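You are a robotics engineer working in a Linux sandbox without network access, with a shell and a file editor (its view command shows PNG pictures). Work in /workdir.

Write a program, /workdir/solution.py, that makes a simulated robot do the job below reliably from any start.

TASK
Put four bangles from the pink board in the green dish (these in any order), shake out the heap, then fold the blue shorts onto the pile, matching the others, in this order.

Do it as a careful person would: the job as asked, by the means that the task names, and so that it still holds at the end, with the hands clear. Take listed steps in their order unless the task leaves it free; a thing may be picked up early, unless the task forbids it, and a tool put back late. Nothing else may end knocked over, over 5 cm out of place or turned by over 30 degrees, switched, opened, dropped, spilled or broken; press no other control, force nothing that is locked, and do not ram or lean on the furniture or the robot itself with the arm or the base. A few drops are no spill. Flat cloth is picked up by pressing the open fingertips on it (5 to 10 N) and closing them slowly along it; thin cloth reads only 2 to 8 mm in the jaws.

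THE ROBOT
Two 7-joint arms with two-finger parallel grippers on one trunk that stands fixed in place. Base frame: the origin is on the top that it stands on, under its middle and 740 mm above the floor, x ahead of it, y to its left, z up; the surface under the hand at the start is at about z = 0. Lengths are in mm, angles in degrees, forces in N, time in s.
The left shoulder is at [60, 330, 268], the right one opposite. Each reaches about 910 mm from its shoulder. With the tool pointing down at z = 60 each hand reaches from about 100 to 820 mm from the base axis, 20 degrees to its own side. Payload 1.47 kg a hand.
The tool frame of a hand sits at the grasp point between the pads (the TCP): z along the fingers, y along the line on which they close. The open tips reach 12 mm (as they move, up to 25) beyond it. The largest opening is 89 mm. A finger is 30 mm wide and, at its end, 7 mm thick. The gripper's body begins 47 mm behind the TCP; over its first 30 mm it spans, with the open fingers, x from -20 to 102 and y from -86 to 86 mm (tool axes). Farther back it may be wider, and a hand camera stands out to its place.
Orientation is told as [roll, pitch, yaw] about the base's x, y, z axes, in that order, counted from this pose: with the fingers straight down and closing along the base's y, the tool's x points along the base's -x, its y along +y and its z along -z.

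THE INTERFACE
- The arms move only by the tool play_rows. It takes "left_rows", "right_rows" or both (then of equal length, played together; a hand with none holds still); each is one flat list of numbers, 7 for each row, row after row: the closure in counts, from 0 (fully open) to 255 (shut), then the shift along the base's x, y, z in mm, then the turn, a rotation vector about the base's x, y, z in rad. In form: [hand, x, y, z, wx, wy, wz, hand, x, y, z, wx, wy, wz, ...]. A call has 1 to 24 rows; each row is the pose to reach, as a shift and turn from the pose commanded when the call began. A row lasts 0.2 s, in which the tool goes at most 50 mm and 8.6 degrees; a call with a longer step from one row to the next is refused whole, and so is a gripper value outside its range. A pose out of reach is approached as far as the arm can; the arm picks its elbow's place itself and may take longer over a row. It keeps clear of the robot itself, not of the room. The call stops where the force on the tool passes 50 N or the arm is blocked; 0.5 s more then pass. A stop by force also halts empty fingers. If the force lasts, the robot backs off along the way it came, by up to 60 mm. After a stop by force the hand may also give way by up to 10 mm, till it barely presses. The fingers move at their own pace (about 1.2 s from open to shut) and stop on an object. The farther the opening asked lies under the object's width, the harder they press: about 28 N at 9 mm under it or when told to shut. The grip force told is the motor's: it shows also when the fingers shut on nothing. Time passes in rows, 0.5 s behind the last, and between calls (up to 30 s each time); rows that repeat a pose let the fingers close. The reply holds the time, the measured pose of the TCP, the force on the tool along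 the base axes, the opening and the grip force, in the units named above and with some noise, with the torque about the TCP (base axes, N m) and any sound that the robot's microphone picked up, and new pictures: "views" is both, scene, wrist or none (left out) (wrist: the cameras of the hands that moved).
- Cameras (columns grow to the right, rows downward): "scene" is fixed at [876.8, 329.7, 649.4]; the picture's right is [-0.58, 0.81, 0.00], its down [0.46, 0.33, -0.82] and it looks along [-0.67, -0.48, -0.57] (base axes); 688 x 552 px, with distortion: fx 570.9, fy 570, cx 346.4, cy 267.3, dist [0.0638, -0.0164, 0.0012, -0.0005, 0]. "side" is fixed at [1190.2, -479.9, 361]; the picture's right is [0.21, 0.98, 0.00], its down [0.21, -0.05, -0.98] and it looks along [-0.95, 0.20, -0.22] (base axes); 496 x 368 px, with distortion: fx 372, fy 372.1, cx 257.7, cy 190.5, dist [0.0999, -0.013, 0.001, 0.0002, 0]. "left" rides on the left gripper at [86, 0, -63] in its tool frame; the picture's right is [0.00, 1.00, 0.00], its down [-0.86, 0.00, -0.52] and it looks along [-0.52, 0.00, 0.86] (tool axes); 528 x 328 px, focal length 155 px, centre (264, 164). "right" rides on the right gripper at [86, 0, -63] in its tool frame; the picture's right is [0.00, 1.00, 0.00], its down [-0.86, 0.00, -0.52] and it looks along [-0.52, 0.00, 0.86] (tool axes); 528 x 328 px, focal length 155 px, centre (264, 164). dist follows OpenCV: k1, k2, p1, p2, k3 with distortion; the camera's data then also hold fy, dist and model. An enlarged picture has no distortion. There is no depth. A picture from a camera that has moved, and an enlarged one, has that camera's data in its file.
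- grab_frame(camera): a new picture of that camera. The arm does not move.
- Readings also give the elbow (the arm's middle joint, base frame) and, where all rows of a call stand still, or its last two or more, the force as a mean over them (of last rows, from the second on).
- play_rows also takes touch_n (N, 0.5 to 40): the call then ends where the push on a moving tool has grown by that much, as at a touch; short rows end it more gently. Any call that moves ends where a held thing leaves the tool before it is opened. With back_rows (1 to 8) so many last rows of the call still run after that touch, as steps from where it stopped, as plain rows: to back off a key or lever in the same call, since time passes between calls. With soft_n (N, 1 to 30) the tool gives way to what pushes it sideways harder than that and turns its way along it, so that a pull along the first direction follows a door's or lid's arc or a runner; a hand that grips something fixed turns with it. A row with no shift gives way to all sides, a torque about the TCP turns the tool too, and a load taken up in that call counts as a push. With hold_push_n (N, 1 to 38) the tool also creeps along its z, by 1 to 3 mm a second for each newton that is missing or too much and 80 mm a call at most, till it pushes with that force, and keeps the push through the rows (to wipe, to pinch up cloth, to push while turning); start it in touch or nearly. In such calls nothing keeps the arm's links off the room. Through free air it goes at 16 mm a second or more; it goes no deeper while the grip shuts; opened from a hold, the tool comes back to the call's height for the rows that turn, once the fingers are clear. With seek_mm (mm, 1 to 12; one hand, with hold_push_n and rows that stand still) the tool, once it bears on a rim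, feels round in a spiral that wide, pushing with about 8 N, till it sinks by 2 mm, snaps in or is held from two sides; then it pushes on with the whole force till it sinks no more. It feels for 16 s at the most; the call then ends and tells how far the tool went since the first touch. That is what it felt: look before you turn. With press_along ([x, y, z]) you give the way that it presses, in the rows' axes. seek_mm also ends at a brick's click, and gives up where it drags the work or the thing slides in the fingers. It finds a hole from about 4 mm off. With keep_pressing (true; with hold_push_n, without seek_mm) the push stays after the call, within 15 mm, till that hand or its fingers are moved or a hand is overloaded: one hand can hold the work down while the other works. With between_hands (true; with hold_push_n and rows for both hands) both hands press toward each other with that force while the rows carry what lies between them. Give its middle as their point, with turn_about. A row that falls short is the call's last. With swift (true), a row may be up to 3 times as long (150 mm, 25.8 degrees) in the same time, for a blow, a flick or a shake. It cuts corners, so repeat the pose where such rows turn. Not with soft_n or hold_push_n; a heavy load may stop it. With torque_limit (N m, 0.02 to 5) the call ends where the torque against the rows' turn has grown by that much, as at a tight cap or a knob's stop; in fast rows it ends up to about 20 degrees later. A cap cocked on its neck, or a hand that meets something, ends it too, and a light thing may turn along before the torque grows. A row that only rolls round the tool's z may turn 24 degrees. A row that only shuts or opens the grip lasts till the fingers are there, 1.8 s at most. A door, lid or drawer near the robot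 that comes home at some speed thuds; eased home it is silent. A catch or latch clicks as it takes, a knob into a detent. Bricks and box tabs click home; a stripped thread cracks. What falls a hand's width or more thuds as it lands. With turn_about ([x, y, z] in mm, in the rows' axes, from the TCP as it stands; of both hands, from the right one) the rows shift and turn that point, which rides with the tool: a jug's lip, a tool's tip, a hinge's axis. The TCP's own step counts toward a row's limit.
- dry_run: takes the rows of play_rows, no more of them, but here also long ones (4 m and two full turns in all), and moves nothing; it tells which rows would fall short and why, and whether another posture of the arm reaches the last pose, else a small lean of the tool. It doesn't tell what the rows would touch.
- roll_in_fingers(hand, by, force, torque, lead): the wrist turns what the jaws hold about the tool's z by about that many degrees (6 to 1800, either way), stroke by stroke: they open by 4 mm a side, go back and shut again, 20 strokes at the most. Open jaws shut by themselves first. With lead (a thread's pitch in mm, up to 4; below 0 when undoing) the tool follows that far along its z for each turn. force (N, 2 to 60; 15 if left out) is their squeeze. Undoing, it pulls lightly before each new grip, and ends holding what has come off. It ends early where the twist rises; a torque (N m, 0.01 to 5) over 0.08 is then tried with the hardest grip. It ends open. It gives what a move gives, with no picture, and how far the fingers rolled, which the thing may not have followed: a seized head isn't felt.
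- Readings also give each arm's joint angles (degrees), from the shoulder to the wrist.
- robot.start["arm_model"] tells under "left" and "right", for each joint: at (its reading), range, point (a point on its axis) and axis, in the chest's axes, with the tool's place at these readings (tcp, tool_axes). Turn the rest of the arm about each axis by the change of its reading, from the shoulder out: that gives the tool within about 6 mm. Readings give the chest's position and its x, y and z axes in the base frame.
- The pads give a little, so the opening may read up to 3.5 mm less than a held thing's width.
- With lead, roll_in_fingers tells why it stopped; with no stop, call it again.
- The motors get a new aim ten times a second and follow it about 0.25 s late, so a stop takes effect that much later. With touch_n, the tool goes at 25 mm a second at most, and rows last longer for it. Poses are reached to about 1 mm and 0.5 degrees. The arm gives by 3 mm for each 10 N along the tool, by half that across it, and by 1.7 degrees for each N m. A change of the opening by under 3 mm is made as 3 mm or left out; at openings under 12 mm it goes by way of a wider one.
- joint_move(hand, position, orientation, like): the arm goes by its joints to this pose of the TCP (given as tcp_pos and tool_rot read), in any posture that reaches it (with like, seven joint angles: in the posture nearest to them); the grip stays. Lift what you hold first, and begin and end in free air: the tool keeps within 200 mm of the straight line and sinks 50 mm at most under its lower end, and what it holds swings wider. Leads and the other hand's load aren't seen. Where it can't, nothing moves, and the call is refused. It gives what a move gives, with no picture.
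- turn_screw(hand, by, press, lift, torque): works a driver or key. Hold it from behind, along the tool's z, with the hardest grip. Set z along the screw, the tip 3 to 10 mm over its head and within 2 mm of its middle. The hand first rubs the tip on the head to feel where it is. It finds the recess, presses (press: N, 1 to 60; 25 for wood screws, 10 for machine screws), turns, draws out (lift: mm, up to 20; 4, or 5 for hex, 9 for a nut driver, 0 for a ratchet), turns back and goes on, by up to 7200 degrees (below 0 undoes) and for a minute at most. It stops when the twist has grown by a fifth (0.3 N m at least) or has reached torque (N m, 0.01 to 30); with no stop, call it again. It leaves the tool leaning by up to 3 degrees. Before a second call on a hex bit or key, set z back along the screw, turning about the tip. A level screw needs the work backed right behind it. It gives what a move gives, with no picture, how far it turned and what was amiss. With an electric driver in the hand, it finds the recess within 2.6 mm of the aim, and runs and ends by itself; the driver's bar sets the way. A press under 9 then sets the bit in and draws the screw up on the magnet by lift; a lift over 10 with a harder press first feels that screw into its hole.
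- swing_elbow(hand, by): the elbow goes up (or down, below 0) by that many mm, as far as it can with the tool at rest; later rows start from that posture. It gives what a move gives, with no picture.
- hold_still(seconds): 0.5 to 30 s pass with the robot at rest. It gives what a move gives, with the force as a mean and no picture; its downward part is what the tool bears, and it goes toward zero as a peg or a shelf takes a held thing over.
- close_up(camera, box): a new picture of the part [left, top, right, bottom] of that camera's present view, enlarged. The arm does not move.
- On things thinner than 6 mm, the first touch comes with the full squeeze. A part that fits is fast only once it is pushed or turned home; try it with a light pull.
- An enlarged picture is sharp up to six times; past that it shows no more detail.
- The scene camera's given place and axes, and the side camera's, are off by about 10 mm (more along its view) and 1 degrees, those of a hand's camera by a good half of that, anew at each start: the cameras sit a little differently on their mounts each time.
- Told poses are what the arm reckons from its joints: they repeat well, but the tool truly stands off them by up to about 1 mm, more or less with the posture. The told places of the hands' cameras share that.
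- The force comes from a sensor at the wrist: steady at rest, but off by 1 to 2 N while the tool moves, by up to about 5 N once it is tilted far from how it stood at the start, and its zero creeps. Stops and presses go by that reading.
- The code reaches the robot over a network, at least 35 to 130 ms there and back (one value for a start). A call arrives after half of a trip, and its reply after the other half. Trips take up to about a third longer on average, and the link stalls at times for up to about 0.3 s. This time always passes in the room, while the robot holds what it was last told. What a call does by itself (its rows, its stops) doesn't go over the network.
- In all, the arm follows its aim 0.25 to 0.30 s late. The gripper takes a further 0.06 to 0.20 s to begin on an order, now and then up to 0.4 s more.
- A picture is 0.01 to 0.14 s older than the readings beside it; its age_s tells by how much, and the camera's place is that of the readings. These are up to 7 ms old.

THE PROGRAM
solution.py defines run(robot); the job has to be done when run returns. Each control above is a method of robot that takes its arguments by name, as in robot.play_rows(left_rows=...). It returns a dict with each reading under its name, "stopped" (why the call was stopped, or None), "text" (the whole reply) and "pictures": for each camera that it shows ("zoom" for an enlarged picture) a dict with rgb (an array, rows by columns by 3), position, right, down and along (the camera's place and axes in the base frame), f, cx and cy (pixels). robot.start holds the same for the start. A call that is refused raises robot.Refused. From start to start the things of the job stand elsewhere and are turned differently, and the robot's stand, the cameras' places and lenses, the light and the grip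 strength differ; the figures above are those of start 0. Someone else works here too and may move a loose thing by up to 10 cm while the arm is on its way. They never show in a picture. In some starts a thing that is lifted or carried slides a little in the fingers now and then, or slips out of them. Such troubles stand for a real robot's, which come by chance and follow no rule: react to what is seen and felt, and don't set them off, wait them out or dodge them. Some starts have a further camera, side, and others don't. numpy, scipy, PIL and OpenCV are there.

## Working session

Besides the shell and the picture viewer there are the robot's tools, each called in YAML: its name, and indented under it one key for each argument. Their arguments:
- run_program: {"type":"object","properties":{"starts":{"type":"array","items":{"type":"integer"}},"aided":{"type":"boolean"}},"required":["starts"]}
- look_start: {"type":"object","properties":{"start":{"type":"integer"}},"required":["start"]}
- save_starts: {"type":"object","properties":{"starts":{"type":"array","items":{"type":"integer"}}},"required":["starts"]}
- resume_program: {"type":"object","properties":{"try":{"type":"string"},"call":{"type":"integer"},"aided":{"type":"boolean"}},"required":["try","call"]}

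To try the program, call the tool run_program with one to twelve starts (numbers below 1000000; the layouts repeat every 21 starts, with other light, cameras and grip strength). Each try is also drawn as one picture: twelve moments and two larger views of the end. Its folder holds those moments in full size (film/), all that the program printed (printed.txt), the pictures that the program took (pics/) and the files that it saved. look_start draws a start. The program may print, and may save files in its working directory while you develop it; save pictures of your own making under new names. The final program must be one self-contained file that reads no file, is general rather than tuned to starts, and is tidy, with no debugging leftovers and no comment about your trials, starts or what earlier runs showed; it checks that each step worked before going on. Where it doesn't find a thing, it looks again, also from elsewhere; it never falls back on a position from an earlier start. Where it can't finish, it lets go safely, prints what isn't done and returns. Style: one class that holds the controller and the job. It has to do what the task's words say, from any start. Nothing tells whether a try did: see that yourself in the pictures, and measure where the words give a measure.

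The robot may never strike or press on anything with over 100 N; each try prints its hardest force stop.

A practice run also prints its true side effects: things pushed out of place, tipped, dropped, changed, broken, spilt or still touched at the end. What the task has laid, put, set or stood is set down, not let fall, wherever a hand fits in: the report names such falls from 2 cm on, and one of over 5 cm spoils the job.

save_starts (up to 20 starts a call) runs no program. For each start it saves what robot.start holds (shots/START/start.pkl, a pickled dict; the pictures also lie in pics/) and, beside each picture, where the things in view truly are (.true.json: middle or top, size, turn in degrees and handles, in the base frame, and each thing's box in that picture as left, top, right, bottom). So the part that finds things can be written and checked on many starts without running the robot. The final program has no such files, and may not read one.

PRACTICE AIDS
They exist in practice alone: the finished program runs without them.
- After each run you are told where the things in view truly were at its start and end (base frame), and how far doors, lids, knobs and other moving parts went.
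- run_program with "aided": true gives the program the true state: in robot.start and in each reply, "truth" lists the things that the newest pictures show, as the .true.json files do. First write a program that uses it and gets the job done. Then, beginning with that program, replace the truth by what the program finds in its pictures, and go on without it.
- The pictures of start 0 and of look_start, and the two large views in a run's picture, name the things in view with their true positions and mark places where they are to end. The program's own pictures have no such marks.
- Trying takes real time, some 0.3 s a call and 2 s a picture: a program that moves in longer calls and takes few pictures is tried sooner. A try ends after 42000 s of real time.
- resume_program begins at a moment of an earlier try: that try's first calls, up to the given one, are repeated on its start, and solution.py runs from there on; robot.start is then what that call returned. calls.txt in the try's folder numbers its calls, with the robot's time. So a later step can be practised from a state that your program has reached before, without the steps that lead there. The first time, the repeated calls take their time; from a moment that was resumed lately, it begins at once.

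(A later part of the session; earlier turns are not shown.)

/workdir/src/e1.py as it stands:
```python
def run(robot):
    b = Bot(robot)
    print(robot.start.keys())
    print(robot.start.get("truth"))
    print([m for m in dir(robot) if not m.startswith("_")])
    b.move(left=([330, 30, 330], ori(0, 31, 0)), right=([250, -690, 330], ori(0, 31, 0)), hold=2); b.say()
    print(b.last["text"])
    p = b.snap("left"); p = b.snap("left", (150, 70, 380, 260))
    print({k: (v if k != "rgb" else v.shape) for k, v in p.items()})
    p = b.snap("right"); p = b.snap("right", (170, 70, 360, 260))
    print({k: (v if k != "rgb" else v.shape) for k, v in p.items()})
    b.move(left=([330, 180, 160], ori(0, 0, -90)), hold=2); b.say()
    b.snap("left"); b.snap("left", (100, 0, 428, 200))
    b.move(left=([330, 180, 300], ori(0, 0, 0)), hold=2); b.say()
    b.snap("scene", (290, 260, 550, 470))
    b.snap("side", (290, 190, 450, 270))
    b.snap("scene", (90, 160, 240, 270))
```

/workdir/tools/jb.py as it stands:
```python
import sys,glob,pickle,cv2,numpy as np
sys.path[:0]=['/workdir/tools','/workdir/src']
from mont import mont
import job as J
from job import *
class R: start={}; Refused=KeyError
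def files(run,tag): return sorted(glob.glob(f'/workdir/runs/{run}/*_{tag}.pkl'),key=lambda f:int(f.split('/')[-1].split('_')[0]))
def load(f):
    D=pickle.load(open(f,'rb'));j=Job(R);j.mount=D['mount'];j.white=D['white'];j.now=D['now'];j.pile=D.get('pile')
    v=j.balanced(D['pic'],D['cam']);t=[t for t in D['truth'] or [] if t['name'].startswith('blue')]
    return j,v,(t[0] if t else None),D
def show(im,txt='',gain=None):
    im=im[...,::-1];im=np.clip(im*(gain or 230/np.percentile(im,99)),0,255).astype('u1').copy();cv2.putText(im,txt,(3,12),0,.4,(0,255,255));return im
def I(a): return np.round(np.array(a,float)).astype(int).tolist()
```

```bash
cd /workdir; sed -n 520,900p src/job.py
```

```text
        blue &= over_blue < -0.015
        return cv2.morphologyEx(blue.astype(np.uint8), cv2.MORPH_CLOSE, np.ones((5, 5)))

    def find_free_corner(self, views):
        """The waist's other corner, where the silhouettes of the hanging shorts agree on a tip."""
        top = self.position("right")
        sights = []
        for view in views:
            outline = self.border(self.hanging(view), 1500)
            if outline is None:
                continue
            distance = np.linalg.norm(view["origin"] - top + WAIST * UP)
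            indices, angles = self.corners(outline, max(5, int(18 * view["focal"] / distance)), 145)
            tips = outline[indices]
            inside = np.all((tips > 4) & (tips < np.array(view["rgb"].shape[1::-1]) - 5), axis=1)
            if inside.any():
                sights.append((*self.rays(view, tips[inside]), np.minimum((160 - angles[inside]) / 60, 1)))
        best, corner = 0.85, None
        for (a, first, _), (b, second, _) in combinations(sights, 2):
            for ray in first:
                for other in second:
                    s, t = np.linalg.lstsq(np.stack([ray, -other], axis=1), b - a, rcond=None)[0]
                    point = (a + s * ray + b + t * other) / 2
                    if not (WAIST - 85 < top[2] - point[2] < WAIST + 5 and 40 < apart(point, top) < 160
                            and ray @ other < 0.96):
                        continue
                    support = sum(
                        np.max(weights * np.exp(-np.sum(np.cross(rays, point - origin) ** 2, axis=1) / 250))
                        for origin, rays, weights in sights)
                    if support > best:
                        best, corner = support, point
        return corner

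    @staticmethod
    def in_seam_terms(outline, waist, angle):
        """An outline in two columns: down the middle seam from the waist, and to the seam's left."""
        return (outline - waist) @ np.array([unit(angle), unit(angle + 90)]).T

    def find_seam(self, view, waist):
        """A point and the heading of the stitched line that runs forward from about the waist's middle."""
        levels, offsets = np.arange(50.0, 250.0, 2), np.arange(-64.0, 64.0)
        best = (0.0, None, None)
        for angle in range(-22, 23):
            points = at(waist, 4) + levels[:, None, None] * unit(angle) + offsets[:, None] * unit(angle + 90)
            light = np.log(cv2.blur(self.sample(view, points).sum(axis=2), (1, 5)) + 0.05)
            darkness = np.minimum(light[:, :-8], light[:, 8:]) - light[:, 4:-4]
            score = np.clip(darkness, -0.02, 0.03).mean(axis=0)
            if score.max() > best[0]:
                best = score.max(), waist + offsets[4 + score.argmax()] * unit(angle + 90), angle
        return best[1:] if best[0] > 0.008 else None

    def measure_open(self, view):
        """The waist's middle, the seam's heading and the outline in their terms, or None."""
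        outline = self.cloth_outline(view, (380, -380), 450)
        if outline is None:
            return None
        rear = np.percentile(outline[:, 0], 8)
        right, left = self.sides(outline, rear + 70)
        seam = self.find_seam(view, np.array([rear, (left - right) / 2, 0]))
        if seam is None:
            return None
        waist, angle = seam
        along, across = self.in_seam_terms(outline, waist, angle).T
        on_waist = (np.abs(across) < 50) & (along < 100)
        if on_waist.sum() < 50:
            return None
        waist = waist + np.median(along[on_waist]) * unit(angle)
        shape = self.in_seam_terms(outline, waist, angle)
        if min(self.sides(shape, 40)) < 135 or min(self.sides(shape, RISE + 50)) < 180:
            return None
        return waist, angle, shape

    @staticmethod
    def sides(shape, level):
        """How far an outline in the seam's terms reaches to the right and to the left at a level."""
        beyond = shape[:, 0] > level
        cut = shape[beyond != np.roll(beyond, 1), 1]
        return (-cut.min(), cut.max()) if len(cut) else (0.0, 0.0)

    def between_legs(self, shape, lowest):
        """The lowest level at which the fingers span the gap between the legs; its middle and width."""
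        for level in np.arange(lowest, RISE, -10):
            bare = [across for across in range(-70, 71) if self.depth((level, across), shape) < 0]
            if len(bare) < 68:
                return level, np.mean(bare or [0]), len(bare)
        raise RuntimeError("the legs lie too far apart")

    def measure_halved(self, view):
        """Where the two folds are to meet, the middle fold's heading, the width there and at most."""
        outline = self.cloth_outline(view, (380, -330), 400, z=15.0)
        if outline is None:
            return None
        rear = np.percentile(outline[:, 0], 3)
        cuts = [outline[np.abs(outline[:, 0] - rear - s) < 3] for s in range(40, 290, 20)]
        if min(len(cut) for cut in cuts) < 2:
            return None
        edge = np.array([cut[cut[:, 1].argmin()] for cut in cuts])
        angle = np.degrees(np.arctan(np.polyfit(edge[:, 0], edge[:, 1], 1)[0]))
        relative = outline - edge.mean(axis=0)
        along, across = relative @ unit(angle), relative @ unit(angle + 90)
        on_waist = (along < -60) & (across > 25) & (across < WAIST / 2 - 35)
        if on_waist.sum() < 50:
            return None
        fold = np.median(along[on_waist]) + PILE_LENGTH
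        cut, band = (across[np.abs(along - s) < 8] for s in (fold, fold - PILE_LENGTH + 30))
        if min(len(cut), len(band)) < 2 or not (220 < np.ptp(cut) < 320 and 120 < np.ptp(band) < 235):
            return None
        corner = edge.mean(axis=0) + fold * unit(angle) + cut.min() * unit(angle + 90)
        return corner, angle, np.ptp(cut), across.max() - cut.min()

    def measure_folded(self, view):
        """How far the shorts reach beyond the pile's front, rear, right and left edges, or None."""
        corner, angle = self.pile
        image, first = self.plan(view, corner, 450, PILE_TOP + 10)
        outline = self.border(self.denim(image), 4000)
        if outline is None:
            return None
        along, across = self.in_seam_terms(np.insert(outline + first, 2, 0, axis=1), corner, angle).T
        return np.array([along.max(), -PILE_LENGTH - along.min(), -across.min(), across.max() - PILE_WIDTH])

    # The bangles

    def survey(self, first):
        """Look over the board from several places; give the bangles that lie outside the dish."""
        places = [((420, -270), 300, 150), ((370, 30), 380, 190), ((480, -50), 220, 260)]
        views = [self.overlook(*place) for place in places]
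        if first:
            self.calibrate(views)
        self.locate_pile(views)
        sighted = [dish for dish in (self.find_dish(view, (450, -80), 400) for view in views) if dish]
        if not sighted:
            raise RuntimeError("the dish is not in sight")
        self.dish = sighted[0]
        self.inspect_dish()
        loose = []
        for view in views:
            for ring in self.find_rings(view, (380, -200), 450):
                if not self.in_dish(ring) and all(apart(ring, other) > 35 for other in loose):
                    loose.append(ring)
        return loose

    def locate_pile(self, views):
        """Note where the pile lies, if that is not known yet or it has been moved."""
        sighted = [pile for pile in (self.find_pile(view, (260, 0), 340) for view in views) if pile]
        if sighted:
            pile = tuple(np.median(part, axis=0) for part in zip(*sighted))
            if self.pile is None or apart(pile[0], self.pile[0]) > 10 or abs(pile[1] - self.pile[1]) > 3:
                self.pile = pile

    def in_dish(self, point):
        middle, angle = self.dish
        return max(abs((point - middle) @ unit(angle + a)) for a in (0, 90)) < DISH_SIDE / 2

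    def seated(self, ring):
        """Whether a bangle lies flat in a corner of the dish and leaves room for the others."""
        middle, angle = self.dish
        return any(apart(ring, middle + DISH_CELL * unit(angle + a)) < 9 for a in (45, 135, -45, -135))

    def inspect_dish(self):
        """Look at the dish from right above it, and note where bangles lie in it."""
        for height in (170, 300):
            spin = wrap(heading(self.dish[0][:2] - SHOULDER["right"]) + 180, 180)
            view = self.overlook(self.dish[0], height, spin, size=1.8 * height)
            dish = self.find_dish(view, self.dish[0], 220)
            if dish:
                self.dish = dish
                self.stored = [ring - dish[0] for ring in self.find_rings(view, dish[0], 120)
                               if self.in_dish(ring)]
                return
        raise RuntimeError("the dish is not where it was")

    def clearance(self, point, rings):
        """The distance from a point to the nearest thing on the board."""
        boxes = [(*self.dish, [DISH_SIDE / 2, DISH_SIDE / 2])]
        if self.pile:
            corner, angle = self.pile
            middle = corner - PILE_LENGTH / 2 * unit(angle) + PILE_WIDTH / 2 * unit(angle + 90)
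            boxes.append((middle, angle, [PILE_LENGTH / 2 + 12, PILE_WIDTH / 2 + 12]))
        gaps = [apart(point, ring) - RING_RADIUS - 3 for ring in rings]
        for middle, angle, half in boxes:
            local = np.abs([(point - middle) @ unit(angle + a) for a in (0, 90)])
            gaps.append(np.linalg.norm(np.maximum(local - half, 0)))
        return min(gaps)

    def take_bangle(self, ring, rings, side, spin):
        """Pinch a bangle's wall; side is where the hand is to be of it once it is turned to spin."""
        for _ in range(3):
            others = [other for other in rings if apart(other, ring) > 35]
            bearing = heading(ring[:2] - SHOULDER["right"])
            turn = max((t for t in range(-180, 180, 15) if 25 < spin + t - bearing < 335),
                       key=lambda t: min(self.clearance(ring + 50 * unit(side + t), others), 34) - abs(t) / 40)
            self.opening["right"] = 30.0
            self.travel("right", at(ring + RING_RADIUS * unit(side + turn), 105), spin + turn)
            rings = [seen for seen in self.find_rings(self.view("right"), ring, 170) if not self.seated(seen)]
            expected, ring = ring, min(rings, key=lambda seen: apart(seen, ring), default=None)
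            if ring is None:
                return False
            if apart(ring, expected) < 12:
                break
        else:
            return False
        wall = ring + RING_RADIUS * unit(side + turn)
        self.move("right", at(wall, 56), step=30)
        self.move("right", at(wall, 16), step=10, touch_n=3)
        if self.position("right")[2] < 38:
            self.shift("right", 7 * UP)
            self.jaws(["right"], 0.0)
        self.move("right", at(wall, 80), step=30)
        return self.holds("right")

    def set_bangle(self, cell, spin):
        """Set the held bangle down in the corner of the dish that lies at heading cell."""
        for _ in range(3):
            middle, angle = self.dish
            turn = wrap(angle + 45 - cell, 0, 90)
            place = middle + (DISH_CELL - RING_RADIUS) * unit(cell + turn)
            self.follow(self.turning_way("right", at(place, 80), spin + turn), rest=1)
            self.require_hold("right")
            dish = self.find_dish(self.view("right"), middle, 220)
            if not dish or apart(dish[0], middle) > 16:
                self.shift("right", 130 * UP, rest=1)
                dish = self.find_dish(self.view("right"), middle, 260)
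                self.shift("right", -130 * UP)
            if not dish or apart(dish[0], middle) < 16:
                break
            self.dish = dish
        for nudge in (0, -5, 5, 0):
            spot = place + nudge * unit(cell + turn)
            self.move("right", at(spot, 70))
            self.move("right", at(spot, 24), step=7, touch_n=3)
            if self.position("right")[2] < 48:
                break
        self.jaws(["right"], 20.0)
        self.move("right", at(spot, 100), step=40)

    def store_bangles(self):
        loose = self.survey(first=True)
        for count in range(5 * BANGLES):
            middle, angle = self.dish
            stored = [middle + offset for offset in self.stored]
            astray = [ring for ring in stored if not self.seated(ring) and count < 3 * BANGLES]
            if len(stored) >= BANGLES and not astray:
                return
            if not astray and not loose:
                loose = self.survey(first=False)
                continue
            ring = astray[0] if astray else loose.pop(int(np.argmin([apart(ring, middle) for ring in loose])))
            cell = max((angle + a for a in (45, 135, -45, -135)), key=lambda a: min(
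                [apart(middle + DISH_CELL * unit(a), other) for other in stored if other is not ring] + [55]))
            spin = wrap(cell - 90, 215, 180)
            try:
                if self.take_bangle(ring, loose, cell + 180, spin):
                    self.set_bangle(cell, spin)
            except self.troubles as trouble:
                print("with a bangle:", trouble)
                self.release("right")
            self.inspect_dish()
        raise RuntimeError(f"only {len(self.stored)} bangles are in the dish")

    # The shorts

    def find_shorts(self):
        """The outline of the shorts, seen from right above them."""
        for middle in ((230, -640), (400, -400), (350, -50)):
            view = self.overlook(middle, 420)
            for look in range(3):
                outline = self.cloth_outline(view, middle, 450)
                if outline is None:
                    break
                expected, middle = middle, (outline.min(axis=0) + outline.max(axis=0)) / 2
                if look == 2 or (look == 1 and apart(middle, expected) < 22):
                    return outline
                size = np.ptp(outline, axis=0).max() + 120
                view = self.overlook(middle, np.clip(size - 80, 260, 440), size=size)
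        raise RuntimeError("the shorts are not in sight")

    def within_reach(self, point):
        """Whether the right hand can pinch at a point without meeting anything else."""
        return (205 < apart(point, SHOULDER["right"]) < 700 and -100 < point[0] < TABLE_FRONT - 25
                and self.clearance(point, []) > 25)

    def waist_ends(self, points, size):
        """Look closely at points; give what may be an end of the waistband there, best first.

        Each comes as the place and the spin for pinching it, and its handedness.
        """
        ends = []
        for point in points:
            view = self.view("right", at(point, self.ground(point)), size)
            ends += [end for end in self.waist_corners(view, point, size // 2) if end[0] > 1.0]
        grips = []
        for _, tip, along, down in sorted(ends, key=lambda end: -end[0]):
            spot = tip + (1 + BITE / 2) * along + 22 * down
            bearing = heading(spot[:2] - SHOULDER["right"])
            spin = np.clip(wrap(heading(-down), bearing + 180), bearing + 10, bearing + 350)
            if self.untried(spot):
                grips.append((spot, spin, np.sign(np.cross(down, along)[2])))
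        return grips

    def untried(self, point):
        """Whether a point is away from where the shorts, as they lie now, were let go or pinched in vain."""
        return all(apart(point, other) > 45 for other in self.tried)

    def pick_corner(self, ends):
        """Pinch one of the waistband's ends with the right hand; give its handedness, or 0 if none will do."""
        for spot, spin, _ in [end for end in ends if self.within_reach(end[0])][:3]:
            for _ in range(3):
                self.travel("right", at(spot, 150 + self.ground(spot)), spin)
                grips = [end for end in self.waist_ends([spot], 300) if self.within_reach(end[0])]
                if not grips:
                    break
                expected, (spot, spin, handed) = spot, grips[0]
                if apart(spot, expected) < 15:
                    self.tried.append(spot)
                    self.pinch({"right": (spot, tool(spin))}, BITE, 20, inward=6 * handed * unit(spin - 90))
                    return handed
        return 0

    def draw_out(self, ends, outline):
        """Slide the shorts outward if an end of the waistband lies too near the right arm's foot."""
        foot, spots = at(SHOULDER["right"], 0), self.inner_spots(outline)
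        for end, _, _ in ends:
            if apart(end, foot) < 225 and end[1] < foot[1] - 80 and spots:
                spot = min(spots, key=lambda spot: apart(spot, end))
                self.slide(spot, heading(spot - foot) + 150, spot + (0, -90, 0))
                return

    def inner_spots(self, outline):
        """Places a little inside the outline of the shorts which the right hand can reach."""
        middle = outline.mean(axis=0)
        spots = [point + inset * unit(heading(middle - point)) for point in outline[::10] for inset in (32, 70)]
        return [spot for spot in spots if self.within_reach(spot) and self.depth(spot, outline) > 20]

    def take_back(self, outline):
        """Pinch the waistband's end where it was last laid; give its handedness, or 0 if it is not there."""
        (place, angle, handed), self.laid_end = self.laid_end, None
        inward = unit(angle + handed * 90)
        tips = [tip for tip in outline[self.corners(outline, 10, 130)[0]] if apart(tip, place) < 60]
        if not tips:
            return 0
        spot = min(tips, key=lambda tip: tip @ inward) + 22 * unit(angle) + (16 + 4 * handed) * inward
        lean = np.clip((240 - apart(spot, SHOULDER["right"])) / 2.5, 0, 25)
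        self.travel("right", at(spot, 200), 180 + angle, lean, 180 + angle)
        self.pinch({"right": (spot, tool(180 + angle, lean, 180 + angle))}, BITE, 30, inward=6 * inward)
        return handed

    def pick_tip(self, outline):
        """Pinch the tip farthest from where the shorts were let go: what hung lowest is a corner."""
        middle = outline.mean(axis=0)
        away = self.tried[0] if self.tried else middle
        grips = []
        for index in self.corners(outline, 18, 155)[0]:
            around = np.roll(outline, -index, axis=0)
            inward = unit(heading(around[np.arange(-45, 46)].mean(axis=0) - around[0]))
            spot = around[0] + 26 * inward
            if self.within_reach(spot) and self.untried(spot) and self.depth(spot, outline) > 10:
                grips.append((spot, inward))
        spot, inward = max(grips, key=lambda grip: apart(grip[0], away), default=(middle, unit(0)))
        spin = wrap(heading(inward), heading(spot[:2] - SHOULDER["right"]) + 165, 180)
        self.tried.append(spot)
        self.travel("right", at(spot, 220), spin)
        self.pinch({"right": (spot, tool(spin))}, BITE, 40, inward=8 * inward)

    def lift(self, middle):
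        """Draw the shorts straight up from where they lie, so that they come to hang uncurled."""
        bearing = heading(middle[:2] - SHOULDER["right"])
        above = at(SHOULDER["right"], 620 + self.ground(middle))
        above += np.clip(apart(middle, above), 350, 430) * unit(bearing)
        self.tried = []
        self.shift("right", 125 * UP + 30 * unit(heading(middle - self.position("right"))))
        spin = np.clip(self.spin("right"), bearing + 10, bearing + 350)
        self.move("right", above, tool(spin, 25, bearing), step=40, rest=3)
        if bearing > 10:
            spin -= bearing
            self.move("right", at(HANGER, 690), tool(spin, 25, 0), step=40, rest=2)
            self.by_joints("right", at(HANGER, 690), spin, tool(spin, 25, 0))
        self.require_hold("right")

    def hang(self, spin):
        """Bring the hanging shorts in front of the left hand, and turn them to spin."""
        self.follow(self.turning_way("right", HANGER, spin, 25, 0), step=40)
```

```bash
cd /workdir; sed -n 900,1240p src/job.py; cat src/x.py; cat tools/ed.py; cat tools/lg.sh
```

```text
        self.follow(self.turning_way("right", HANGER, spin, 25, 0), step=40)
        self.now = self.robot.hold_still(seconds=2.5)
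        self.require_hold("right")

    def look_for_free_corner(self):
        self.opening["left"] = OPEN
        views = []
        for place, lean, toward in (((560, -245, 220), 100, -100), ((480, -180, 220), 100, -100),
                                    ((380, -170, 220), 100, -90)):
            self.move("left", place, tool(toward + 180, lean, toward), rest=1)
            views.append(self.view("left"))
        return self.find_free_corner(views)

    def take_free_corner(self, handed):
        """Sight the waistband's other end from the side, turn it toward the left hand and take it."""
        untried = [150 + handed * turn for turn in (-45, 10, 65, -100)]
        spin = untried.pop(0)
        for _ in range(8):
            self.hang(spin)
            corner = self.look_for_free_corner()
            if corner is None:
                if not untried:
                    break
                spin = untried.pop(0)
                continue
            top = self.position("right")
            outward = wrap(heading(corner - top), 158)
            if abs(outward - 158) > 26:
                spin = np.clip(wrap(spin + 158 - outward, 180), 40, 325)
                continue
            self.hang(max(spin + 110 - outward, 0))
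            corner = at(top + apart(corner, top) * unit(110), corner[2])
            ahead = unit(-78)
            self.follow([{"left": (corner + s * ahead + z * UP, tool(102, 108, -78))}
                         for s, z in ((-75, -30), (10, -30), (10, 15))], step=30, rest=1)
            self.shut(["left"])
            if self.holds("left"):
                return
            self.jaws(["left"], OPEN)
            self.shift("left", -120 * ahead)
        raise RuntimeError("the waistband's other end was not caught")

    def stretch_and_shake(self):
        """Draw the waistband taut between the hands and shake the shorts out."""
        if self.spin("right") < 30:
            self.hang(45)
        self.follow([{"left": ((420, -280, 530), tool(90, 50, -90)),
                      "right": ((420, -566, 530), tool(180, 30, -30))}], step=40)
        while self.force("right")[1] - self.force("left")[1] < 5:
            self.require_hold(*HANDS)
            if self.span() > WAIST + 30:
                raise RuntimeError("the hands do not hold the waistband's ends")
            self.shift("right", np.array([0, -12, 0]))
        if self.span() < WAIST - 88:
            raise RuntimeError("the hands do not hold the waistband's ends")
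        poses = self.poses(HANDS)
        self.play([{hand: (p + [x, 0, z], r) for hand, (p, r) in poses.items()}
                   for x, z in ((35, 0), (-35, -35)) * 3 + ((0, 0), (0, 0))], swift=True)
        self.require_hold(*HANDS)

    def span(self):
        return float(np.linalg.norm(self.position("left") - self.position("right")))

    def lay_open(self):
        """Hang the shorts beyond the table's edge and draw them over it, waist first, past the dish."""
        angle = np.clip((self.dish[0][1] - 50) / 7, -7, -2)
        span = self.span() - 4
        end = np.array([188.0, -488.0, 0.0])

        def line(ahead, z, turned, left, right):
            middle = at(end + ahead * unit(angle) + span / 2 * unit(angle + 90), z)
            across = span / 2 * unit(turned + 90)
            return {"left": (middle + across, tool(*left)), "right": (middle - across, tool(*right))}

        out = (110, 65, -50), (180, 35, -20)
        self.follow([line(462, 500, 0, *out)], step=40, rest=2)
        self.require_hold(*HANDS)
        last = line(0, 42, angle, (90, 18, -70), (180 + angle, 15, 165))
        if self.clearance(last["left"][0], []) < 45:
            last["left"][0][2] += PILE_TOP
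        self.follow([line(482, 200, 0, *out), line(255, 130, angle, (100, 38, -65), (185, 10, 0)), last],
                    step=40)
        self.require_hold(*HANDS)
        self.laid_end = end + (-25, -15, 0), angle, 1
        self.jaws(HANDS, 50.0)
        self.follow([{"left": (self.position("left") + [10, 45, 130], None),
                      "right": (self.position("right") + [50, -20, 150], None)}])
        self.stand_by()

    def stand_by(self):
        self.opening["left"] = OPEN
        self.travel("left", (350, 130, 280), 150, rest=0)

    def park(self):
        """Put the left hand out of the way, by its joints, so that its elbow does not swing out."""
        place = (330, 330, 380)
        self.opening["left"] = OPEN
        if apart(self.position("left"), place) > 20 or abs(self.now["left_joint angles"][2]) > 10:
            self.by_joints("left", place, 60, tool(60))
            self.travel("left", place, 60, rest=0)

    def halve(self, waist, angle, shape):
        """Lift the shorts by the waistband's middle and both legs' inner seams, and lay them halved."""
        level, middle, gap = self.between_legs(shape, min(RISE + 115, TABLE_FRONT - 24 - waist[0]))
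        legs = waist + level * unit(angle) + middle * unit(angle + 90)
        right, left = self.sides(shape, 40)
        band = (waist + max(30, 228 - waist[0]) * unit(angle)
                + np.clip((left - right) / 2 + 5, 0, 25) * unit(angle + 90))
        rotation = tool(180 + angle)
        self.opening.update(left=70.0, right=88.0)
        self.travel("right", at(legs, 130), 180 + angle, rest=0)
        self.close_gap(legs, rotation, gap)
        self.shift("right", 80 * UP)
        self.by_joints("right", (330, -660, 250), 180, rotation)
        self.move("left", at(band + [30, 120, 0], 130), rotation)
        self.pinch({"left": (band, rotation)}, 70.0)
        self.move("left", at(band, 40), tool(180 + angle, 24, angle - 90), step=20)
        self.move("right", at(legs, 130))
        self.pinch({"right": (legs, rotation)}, 88.0)
        length = apart(band, legs)

        def ridge(y, z, turned, left, right):
            point = np.array([232.0, y, z])
            return {"left": (point, tool(180 + turned, left, turned - 90)),
                    "right": (point + length * unit(turned), tool(180 + turned, right, turned + 90))}

        self.follow([ridge(band[1] + 30, 180, angle, 25, 0), ridge(-170, 370, 0, 20, 0)], step=30, rest=2)
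        self.require_hold(*HANDS)
        self.follow([ridge(-90, 310, 0, 15, 0), ridge(-215, 165, -3, 20, 15), ridge(-355, 62, -6, 30, 40)],
                    step=25)
        self.require_hold(*HANDS)
        self.jaws(HANDS, 30.0)
        self.follow([{"left": (self.position("left") + [0, 35, 45], None),
                      "right": (self.position("right") + [0, -50, 40], None)},
                     {"left": (self.position("left") + [30, 200, 120], None),
                      "right": (self.position("right") + [0, -60, 200], None)}], step=30)
        self.stand_by()

    def close_gap(self, point, rotation, gap):
        """Draw the two legs together with a stroke of the right hand's fingers."""
        self.touch("right", point, rotation)
        self.jaws(["right"], max(80 - gap, 16), hold_push_n=6, press_along=[0, 0, -1])
        self.jaws(["right"], self.opening["right"] + 4)
        self.move("right", at(point, 70))
        self.opening["right"] = 88.0

    def slide_aside(self):
        """Slide the halved shorts off the board, on which a pinch misses layers; measure them there."""
        goal = np.array([440.0, -528.0, 0.0])
        for _ in range(3):
            fold, angle, *widths = self.look_halved()
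            if apart(fold, goal) < 35:
                return fold, angle, *widths
            self.slide(fold - 25 * unit(angle) + 28 * unit(angle + 90), 90 + angle, goal + [-25, 28, 0], -angle)
        raise RuntimeError("the halved shorts do not slide")

    def fold_onto_pile(self, fold, angle, width, widest):
        """Lift the halved shorts by the line of the cross fold and lay them on the pile.

        The line is skewed a little, so that the legs fan out to the pile's width. The waistband
        comes down behind the pile and is drawn onto it, which smooths its corners.
        """
        inset, skew = 25.0, -np.clip((310 - widest) / 6.2, 1.5, 6.5)
        short = 23 - 4.5 * skew
        start = fold - short * unit(angle) + inset * unit(angle + 90)
        angle += skew
        spots = {"left": start + (width - inset - 48) * unit(angle + 90), "right": start}
        turns = {"left": tool(90 + angle, 22, angle - 90), "right": tool(90 + angle)}
        self.opening.update(left=85.0, right=85.0)
        self.travel("right", at(start, 160), 90 + angle, rest=0)
        self.move("left", at(spots["left"], 130), turns["left"])
        self.pinch({hand: (spot, turns[hand]) for hand, spot in spots.items()}, 85.0,
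                   least=7.0, inward=9 * unit(angle - 90))
        span = self.span() - 3

        def line(point, z, turned, lean):
            leant = tool(90 + turned, lean, 180 + turned)
            return {"left": (at(point + span * unit(turned + 90), z), leant), "right": (at(point, z), leant)}

        self.follow([line(start + [-30, 60, 0], 130, angle, 0), line((350, -300, 0), 355, angle, 0)], step=35)
        self.require_hold(*HANDS)
        corner, angle = self.pile
        ahead, turned = unit(angle), angle + skew
        front = corner + (inset + 16 + max(276 - widest, 0) / 2) * unit(angle + 90) - (short - 10) * ahead
        rear = front - min(PILE_LENGTH - 10 - short, front[0] - 100) * ahead
        room = next(s for s in range(0, 200, 5) if apart(rear + s * ahead, SHOULDER["right"]) > 152)
        rear, askew = rear + room * ahead, turned + np.degrees(room / span)
        self.follow([line(rear + 110 * ahead, 360, turned, 25)], step=35)
        self.follow([line(rear, 340, askew, 50)], step=20, rest=5)
        self.require_hold(*HANDS)
        self.follow([line(rear, 278, askew, 50), line(front - 68 * ahead, 105, turned, 55),
                     line(front, 70, turned, 55)], step=25, rest=1)
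        self.laid_end = corner + (10 - PILE_LENGTH) * ahead + WAIST / 2 * unit(angle + 90), angle, -1
        self.jaws(HANDS, 36.0)
        self.follow([{hand: (self.position(hand) + s * ahead + z * UP, None) for hand in HANDS}
                     for s, z in ((55, 25), (60, 140))], step=20)
        self.park()

    def smooth_waistband(self):
        """Press down the waistband's free end, which may stand up after the fold."""
        corner, angle = self.pile
        spot = corner + (35 - PILE_LENGTH) * unit(angle) + (WAIST / 2 - 22) * unit(angle + 90)
        self.opening["right"] = 30.0
        self.travel("right", at(spot, 170), 180 + angle)
        self.move("right", at(spot, 120), rest=1)
        self.move("right", at(spot, 50), step=10, touch_n=3)
        self.play([self.poses(["right"])] * 8, hold_push_n=8, press_along=[0, 0, -1])
        self.move("right", at(spot, 170), step=20)

    def look_at_pile(self):
        corner, angle = self.pile or (np.array([380.0, -130.0, 0.0]), 0.0)
        return self.overlook(corner - 120 * unit(angle) + 140 * unit(angle + 90), 380, size=620)

    def put_down(self):
        """Lay out on the table what a hand still holds up of the shorts, and let go."""
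        raised = [hand for hand in HANDS if self.holds(hand) and self.position(hand)[2] > 110]
        for hand in HANDS:
            if hand not in raised[-1:]:
                self.jaws([hand], 50.0)
                self.move(hand, at(self.position(hand), max(self.position(hand)[2], 200)))
        if raised == ["left"]:
            self.travel("right", (380, -720, 300), 150)
            self.follow([{"left": (place, tool(90, lean, -90))} for place, lean in
                         (((480, -300, 560), 60), ((540, -400, 420), 55), ((300, -330, 90), 35))], step=40)
        else:
            self.park()
        if "right" in raised:
            self.move("right", at(self.position("right"), max(self.position("right")[2], 450)), step=40)
            self.travel("right", (540, -340, 690), 150, 35, 0, rest=5)
            self.follow([{"right": (place, tool(*turn))} for place, turn in (
                ((400, -490, 380), (135, 18, -20)), ((190, -620, 120), (115,)), ((-20, -745, 45), (95,)))],
                step=40)
        for hand in raised[-1:]:
            self.tried = [self.position(hand)]
            self.jaws([hand], 50.0)
            self.shift(hand, 150 * UP)
        self.park()

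    def pick_up(self):
        """Lift the shorts by an end of the waistband, laying them out anew till one shows."""
        while self.now["time"] < PATIENCE:
            for look in range(2):
                outline = self.find_shorts()
                middle = (outline.min(axis=0) + outline.max(axis=0)) / 2
                handed = self.laid_end and self.take_back(outline)
                if not handed:
                    ends = self.waist_ends(outline[self.corners(outline, 18, 140)[0]], 240)
                    handed = self.pick_corner(ends)
                if handed:
                    self.lift(middle)
                    return handed
                if look == 0:
                    self.draw_out(ends, outline)
            self.pick_tip(outline)
            self.lift(middle)
            self.put_down()
        raise RuntimeError("no end of the waistband shows")

    def look_open(self):
        lying = self.measure_open(self.overlook((390, -340), 420, size=800))
        if lying is None:
            raise RuntimeError("the shorts do not lie open")
        return lying

    def look_halved(self):
        halved = self.measure_halved(self.overlook((390, -370), 380, size=640))
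        if halved is None:
            raise RuntimeError("the halves do not lie together")
        return halved

    def fold_once(self):
        self.take_free_corner(self.pick_up())
        self.stretch_and_shake()
        self.lay_open()
        lying = self.look_open()
        self.laid_end = None
        self.halve(*lying)
        halved = self.slide_aside()
        self.locate_pile([self.look_at_pile()])
        self.fold_onto_pile(*halved)
        self.smooth_waistband()
        edges = self.measure_folded(self.look_at_pile())
        if edges is None or edges.max() > 22 or np.abs([*edges, edges[:2].sum(), edges[2:].sum()]).max() > 28:
            raise RuntimeError("the fold does not match the pile")

    def fold_shorts(self):
        if self.pile is None:
            self.locate_pile([self.look_at_pile()])
        if self.pile is None:
            raise RuntimeError("the pile is not in sight")
        for attempt in range(ATTEMPTS):
            try:
                if attempt:
                    self.put_down()
                return self.fold_once()
            except self.troubles as trouble:
                print("with the shorts:", trouble)
            if self.now["time"] > PATIENCE:
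                break
        raise RuntimeError("no attempt at the shorts came out right")

    # The whole job

    def release(self, hand):
        """Lower what a hand holds until it rests, let go and rise."""
        if self.holds(hand):
            self.move(hand, at(self.position(hand), 30), step=10, touch_n=3)
        self.jaws([hand], 30.0)
        self.move(hand, at(self.position(hand), max(self.position(hand)[2], 140)))

    def give_up(self):
        """Lay down whatever is held and leave both hands open and clear."""
        laying = [self.put_down] if len(self.stored) >= BANGLES else []
        for step in laying + [partial(self.release, hand) for hand in HANDS]:
            try:
                step()
            except self.troubles as trouble:
                print("while letting go:", trouble)

    def run(self):
        undone = ["putting the bangles in the dish", "folding the shorts onto the pile"]
        try:
            self.view("left")
            self.park()
            for step in (self.store_bangles, self.fold_shorts):
                step()
                undone.pop(0)
        except self.troubles as trouble:
            self.give_up()
            print(f"Not done: {' and '.join(undone)} ({trouble}).")
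        else:
            print("The bangles are in the dish and the shorts lie folded on the pile.")


def run(robot):
    Job(robot).run()

import os, glob, json
class Exp(Dev):
    pass
    def recall(s, run):
        """State of an earlier try from its last picture; variant from the queue."""
        fs = sorted(glob.glob("/workdir/runs/%s/*.pkl" % run), key=os.path.getmtime)
        D = pickle.load(open(fs[-1], "rb")); s.mount = D["mount"]; s.white = D["white"]; s.pile = D["pile"]
        t = [t for t in json.load(open(glob.glob("/workdir/shots/%d/pics/*scene*.true.json" % (s.start % 21))[0]))["things"] if t["name"].startswith("green")][0]
        s.dish = (at(t["centre"], 30), wrap(t["yaw"], 0, 90))
        for h in HANDS: s.opening[h] = 0.0 if s.now[h + "_grasp_force"] > 2 else s.gap(h)
    def snap(s, *cams):
        for c in cams: s.robot.grab_frame(camera=c)
    def zoom(s, p, size=260, cam="scene"):
        if not hasattr(s, "fixed"): s.fixed = {}
        c = s.fixed.get(cam) or s.fixed.setdefault(cam, s.robot.grab_frame(camera=cam)["pictures"][cam])
        q = np.array([c[k] for k in ("right", "down", "along")]) @ (np.array(p, float) - c["position"]); m = q[:2] / q[2] * c["f"] + [c["cx"], c["cy"]]; h = c["f"] * size / 2 / q[2]
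        H, W = c["rgb"].shape[:2]; m = np.clip(m, 20, [W - 20, H - 20])
        old, s.robot.tag = s.robot.tag, "zoom"; s.robot.close_up(camera=cam, box=I([*np.maximum(m - h, 0), *np.minimum(m + h, [W, H])])); s.robot.tag = old
    def close_gap(s, p, r, gap):
        print("  gap", gap, I(p)); super().close_gap(p, r, gap)
    def run(s):
        here = os.getcwd().split("/")[-1]; s.n = int(here[:3]); s.start = int(here.split("start")[1])
        global PATIENCE
        PATIENCE = 900.0
        s.mode = [("lift", 250), ("lift", 400), ("lift", 620), ("lift", 200), ("lift", 330), ("hang", 0),
                  ("stretch_and_shake", "right"), ("stretch_and_shake", "left"), ("halve", "right"), ("halve", "left"),
                  ("fold_onto_pile", "left"), ("lay_open", "right")][s.start]
        Job.run(s); s.show("FINAL", "scene")
    def drop(s, hand):
        s.mode = (None, None); s.jaws([hand], 40.0); s.say("DROPPED"); raise RuntimeError("test drop")
    def lift(s, middle):
        if s.mode[0] == "lift":
            s.tried = []
            above = at(SHOULDER["right"], 620); above += np.clip(apart(middle, above), 350, 430) * unit(heading(middle[:2] - SHOULDER["right"]))
            s.shift("right", 125 * UP + 30 * unit(heading(middle - s.position("right"))))
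            p = s.position("right"); s.move("right", p + (above - p) * (s.mode[1] - p[2]) / (620 - p[2]), step=40); s.drop("right")
        super().lift(middle)
    def hang(s, spin):
        super().hang(spin)
        if s.mode[0] == "hang": s.drop("right")
    def require_hold(s, *hands):
        if s.mode[0] == s.robot.tag and isinstance(s.mode[1], str): s.drop(s.mode[1])
        super().require_hold(*hands)
import re
s=open('/workdir/src/job.py').read()
def sub(a,b):
    global s
    assert s.count(a)==1,(s.count(a),a); s=s.replace(a,b)
def method(name,new):
    global s
    m=re.search(r'    def '+name+r'\(.*?(?=\n    def |\n    @|\n    # |\n\ndef run)',s,re.S); assert m,name
    s=s[:m.start()]+(new.strip('\n')+'\n' if new else '')+s[m.end()+(0 if new else 1):]
def save(): open('/workdir/src/job.py','w').write(s)
#!/bin/sh
grep -E "^PICK|^with the|^DROPPED|^take_back|^  open [^i]|^  folded|^  halved|^  W2|^take_free|^stretch" runs/$1/log.txt | sed -E 's/ q\[[^]]*\]//g; s/ f\[[^]]*\]//g; s/^PICK lift/PICK/' | cut -c1-135
```

```bash
cd /workdir; sh tools/lg.sh 071_start0 | head -70; cat tmp/e1.py; cat src/dev.py | head -150
```

```text
DROPPED #120 t=127 | l p[330, 330, 380] g88.8/0 | r p[126, -650, 251] g39.6/0
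with the shorts: test drop
PICK W81 [310, -646, 31] 8.7
PICK H21 [470, -561, 28] 2.8
PICK H24 [463, -340, 29] 2.8
PICK W154 [478, -443, 28] 2.3
PICK W19 [339, -413, 29] 8.5
  W2 [301, -428, 273] true [[72, -17, -628], [-23, 22, -489], [-1, 8, -11], [-113, 3, -354]]
  W2 [305, -434, 272] true [[72, -16, -628], [-26, 18, -490], [-1, 8, -10], [-111, -14, -354]]
  W2 [306, -422, 279] true [[72, -16, -628], [-24, 27, -492], [3, 10, -9], [-109, -1, -350]]
  W2 [309, -398, 278] true [[68, -26, -628], [-17, 32, -490], [4, 10, -8], [-105, 26, -351]]
  W2 [310, -400, 276] true [[68, -24, -628], [-19, 30, -490], [3, 10, -9], [-105, 25, -351]]
  W2 [311, -396, 277] true [[68, -26, -628], [-20, 30, -490], [3, 10, -8], [-105, 26, -351]]
  W2 [311, -397, 277] true [[68, -26, -628], [-19, 30, -490], [3, 10, -8], [-105, 26, -351]]
  W2 [312, -395, 277] true [[67, -26, -628], [-20, 30, -490], [3, 10, -8], [-105, 27, -351]]
take_free_corner #505 t=616 | l p[359, -209, 293] g88.8/0 | r p[420, -420, 630] g8.1/14
with the shorts: the waistband's other end was not caught
PICK H7 [457, -371, 30] 2.8
PICK H91 [469, -421, 29] 4.4
PICK W29 [338, -679, 29] 8.7
  W2 [345, -380, 310] true [[117, 19, -628], [0, 48, -438], [-15, -3, -28], [-61, 44, -329]]
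take_free_corner #659 t=792 | l p[392, -350, 326] g3.2/28 | r p[420, -420, 630] g6.9/12
stretch_and_shake #660 t=794 | l p[419, -281, 527] g3.2/28 | r p[420, -565, 530] g7.1/12
with the shorts: the hands do not hold the waistband's ends
PICK H17 [465, -484, 29] 2.8
with the shorts: no end of the waistband shows
import sys;sys.path[:0]=['/workdir/tools']
from jb import *
out=[]
for s in (0,5,6,7,8,9,10,11):
    for f in files(f'071_start{s}','pick_corner'):
        D=pickle.load(open(f,'rb'))
        if D['pic']['f']<170: continue
        j,v,t,_=load(f);h,w=v['rgb'].shape[:2];o,r=j.rays(v,np.array([w/2,h/2]));p=o+r*(8-o[2])/r[2]
        if j.now['time']<160 or t is None: continue
        C=np.array(t['own_corners']);dw=min(apart(p,c) for c in C[2:])
        if dw>55: continue
        E=j.waist_corners(v,p,150);im,first=j.plan(v,p,85,8);im=show(im,f"s{s} t{j.now['time']:.0f} {E[0][0] if E else -9:.1f}")
        for c in C[2:]: cv2.circle(im,tuple(I(c[:2]-first)),3,(0,0,255),1)
        if E:
            _,tip,al,inw=E[0];cv2.line(im,tuple(I(tip[:2]-first)),tuple(I((tip+40*al)[:2]-first)),(0,255,0));cv2.circle(im,tuple(I((tip+21*al+22*inw)[:2]-first)),2,(0,255,255),-1)
        out.append(im)
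print(len(out));mont(out,'tmp/a.png',9)


# ---- development shim ----
import builtins, pickle, time, traceback
def I(a): return np.round(np.array(a, float)).astype(int).tolist()
def print(*a):
    with open("log.txt", "a") as f: builtins.print(*a, file=f)
def which(robot):
    if "scene" not in (robot.start.get("pictures") or {}): return -1
    key = robot.start["pictures"]["scene"]["position"]
    T = {0:(876,329),1:(1043,-297),2:(858,-542),3:(752,-605),4:(780,-446),5:(755,334),6:(687,-925),7:(804,-461),8:(1015,-163),9:(879,-343),10:(1001,-700),11:(1215,164),12:(847,240),13:(881,134),14:(1028,-487),15:(1040,-2),16:(857,87),17:(858,238),18:(1154,-987),19:(846,264)}
    return min(T, key=lambda k: abs(T[k][0] - key[0]) + abs(T[k][1] - key[1]))

class Spy:
    def __init__(s, robot): s.r = robot; s.start = robot.start; s.Refused = robot.Refused; s.truth = {}; s.n = 0; s.tag = ""; s.calls = 0; s.job = None; s.learn(robot.start)
    def learn(s, r):
        T = r.get("truth") or []
        for name in {t["name"] for t in T}: s.truth[name] = [t for t in T if t["name"] == name]
    def __getattr__(s, name):
        def call(**kw):
            r = getattr(s.r, name)(**kw); s.calls += 1
            if name in ("grab_frame", "close_up"):
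                s.learn(r); s.n += 1
                pic = next(iter(r["pictures"].values()))
                pickle.dump({"pic": pic, "truth": r.get("truth"), "cam": kw["camera"], "mount": s.job.mount, "white": s.job.white, "now": {k: v for k, v in s.job.now.items() if k not in ("pictures", "truth")}, "pile": s.job.pile}, open("%02d_%s.pkl" % (s.n, s.tag), "wb"))
            elif name == "joint_move": print("  joint_move", kw["hand"], I(s.job.now[kw["hand"] + "_joint angles"]), "->", I(r[kw["hand"] + "_joint angles"]), r["stopped"])
            elif r.get("stopped") and "changed by" not in r["stopped"]: print("  STOP", r["stopped"][:120])
            return r
        return call

class Dev(Job):
    def __init__(s, robot):
        super().__init__(Spy(robot)); s.robot.job = s; s.v = which(robot)
    def T(s, name):
        for k, v in s.robot.truth.items():
            if k.startswith(name): return v
    def say(s, tag, hands=HANDS):
        L = s.now
        print(tag, "#%d t=%.0f" % (s.robot.calls, L["time"]), *["| %s p%s f%s g%.1f/%.0f q%s" % (h[0], I(L[h + "_tcp_pos"]), I(L[h + "_force"]), L[h + "_finger_gap"], L[h + "_grasp_force"], I(L[h + "_joint angles"])) for h in hands])
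    def show(s, tag, snap=None):
        if snap: s.robot.grab_frame(camera=snap)
        t = s.T("blue")
        if t: t = t[0]; print("  ", tag, "own", I(t["own_corners"]), "neck", I(t["neck"]), "open", t["lies_open"], "top", t["top_z"], "box", I(t["corners"]))
    def jaws(s, hands, *o, **k):
        if s.robot.tag in ("take_bangle", "set_bangle"): print("   jaws", o, "at", I(s.position("right")), s.gap("right"))
        elif o[-1] > 8: s.say("  opening", hands)
        super().jaws(hands, *o, **k)
        if o[-1] == 0 and s.robot.tag != "take_bangle": s.say("  shut", hands)
    def calibrate(s, views):
        t = time.process_time(); super().calibrate(views); print("  mount", s.mount["right"].round(1), "cpu %.1f" % (time.process_time() - t))
    def survey(s, first):
        r = super().survey(first)
        if s.T("bangle"):
            B = [np.array(t["centre"]) for t in s.robot.start["truth"] if t["name"] == "bangle"]
            P = s.T("folded cream")[0]; pc = np.array(P["centre"]) + 140 * unit(P["yaw"] - 90) - 159.5 * unit(P["yaw"])
            print("  rings err", [I(min((x - b for b in B), key=np.linalg.norm)[:2]) for x in r], "pile err", s.pile and (I((s.pile[0] - pc)[:2]), round(s.pile[1] - P["yaw"] + 90, 1)))
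        else: print("  rings", I(r), "pile", s.pile)
        return r
    def inspect_dish(s):
        super().inspect_dish()
        print("  dish", I(s.dish[0][:2] - (s.T("green")[0]["centre"][:2] if s.T("green") else 0)), "stored", [I(r[:2]) for r in s.stored])
    def label(s, p):
        if not s.T("blue"): return "?"
        C = np.array(s.T("blue")[0]["own_corners"]); d = [apart(p, x) for x in C]
        return "HHWW"[int(np.argmin(d))] + str(int(min(d)))
    def waist_corners(s, *a):
        r = super().waist_corners(*a)
        if r and r[0][0] > .6: print("  corners", [(round(float(c[0]), 2), s.label(c[1]), I(c[1][:2])) for c in r[:2] if c[0] > .6])
        return r
    def lift(s, middle):
        print("PICK", s.robot.tag, s.label(s.position("right")), I(s.position("right")), s.gap("right")); super().lift(middle)
    def find_free_corner(s, views):
        r = super().find_free_corner(views)
        print("  W2", r is not None and I(r), "true", s.T("blue") and I(np.array(s.T("blue")[0]["own_corners"]) - s.position("right"))); return r
    def measure_open(s, view):
        r = super().measure_open(view); print("  open", r and (I(r[0]), round(r[1], 1), [I(s.sides(r[2], l)) for l in (40, 335)])); s.show("flat"); return r
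    def measure_halved(s, view):
        r = super().measure_halved(view); print("  halved", r and (I(r[0]), I(r[1:]))); s.show("halved"); return r
    def measure_folded(s, view):
        r = super().measure_folded(view); print("  folded", r is not None and I(r), "pile", I(s.pile[0]), round(s.pile[1], 1)); s.show("end", "scene"); return r

def traced(name):
    inner = getattr(Dev, name)
    def f(s, *a, **k):
        old, s.robot.tag = s.robot.tag, name
        try: return inner(s, *a, **k)
        finally:
            if name not in ("take_bangle", "set_bangle", "survey"): s.say(name)
            s.robot.tag = old
    setattr(Dev, name, f)
for name in "survey take_bangle set_bangle store_bangles pick_corner lift pick_tip take_back pick_up put_down fold_once take_free_corner stretch_and_shake lay_open close_gap halve slide slide_aside fold_onto_pile fold_shorts".split(): traced(name)

def run(robot):
    job = Exp(robot)
    try: job.run()
    except Exception: print("END", traceback.format_exc()[-600:] if "RuntimeError" not in traceback.format_exc() else traceback.format_exc().splitlines()[-1])
```

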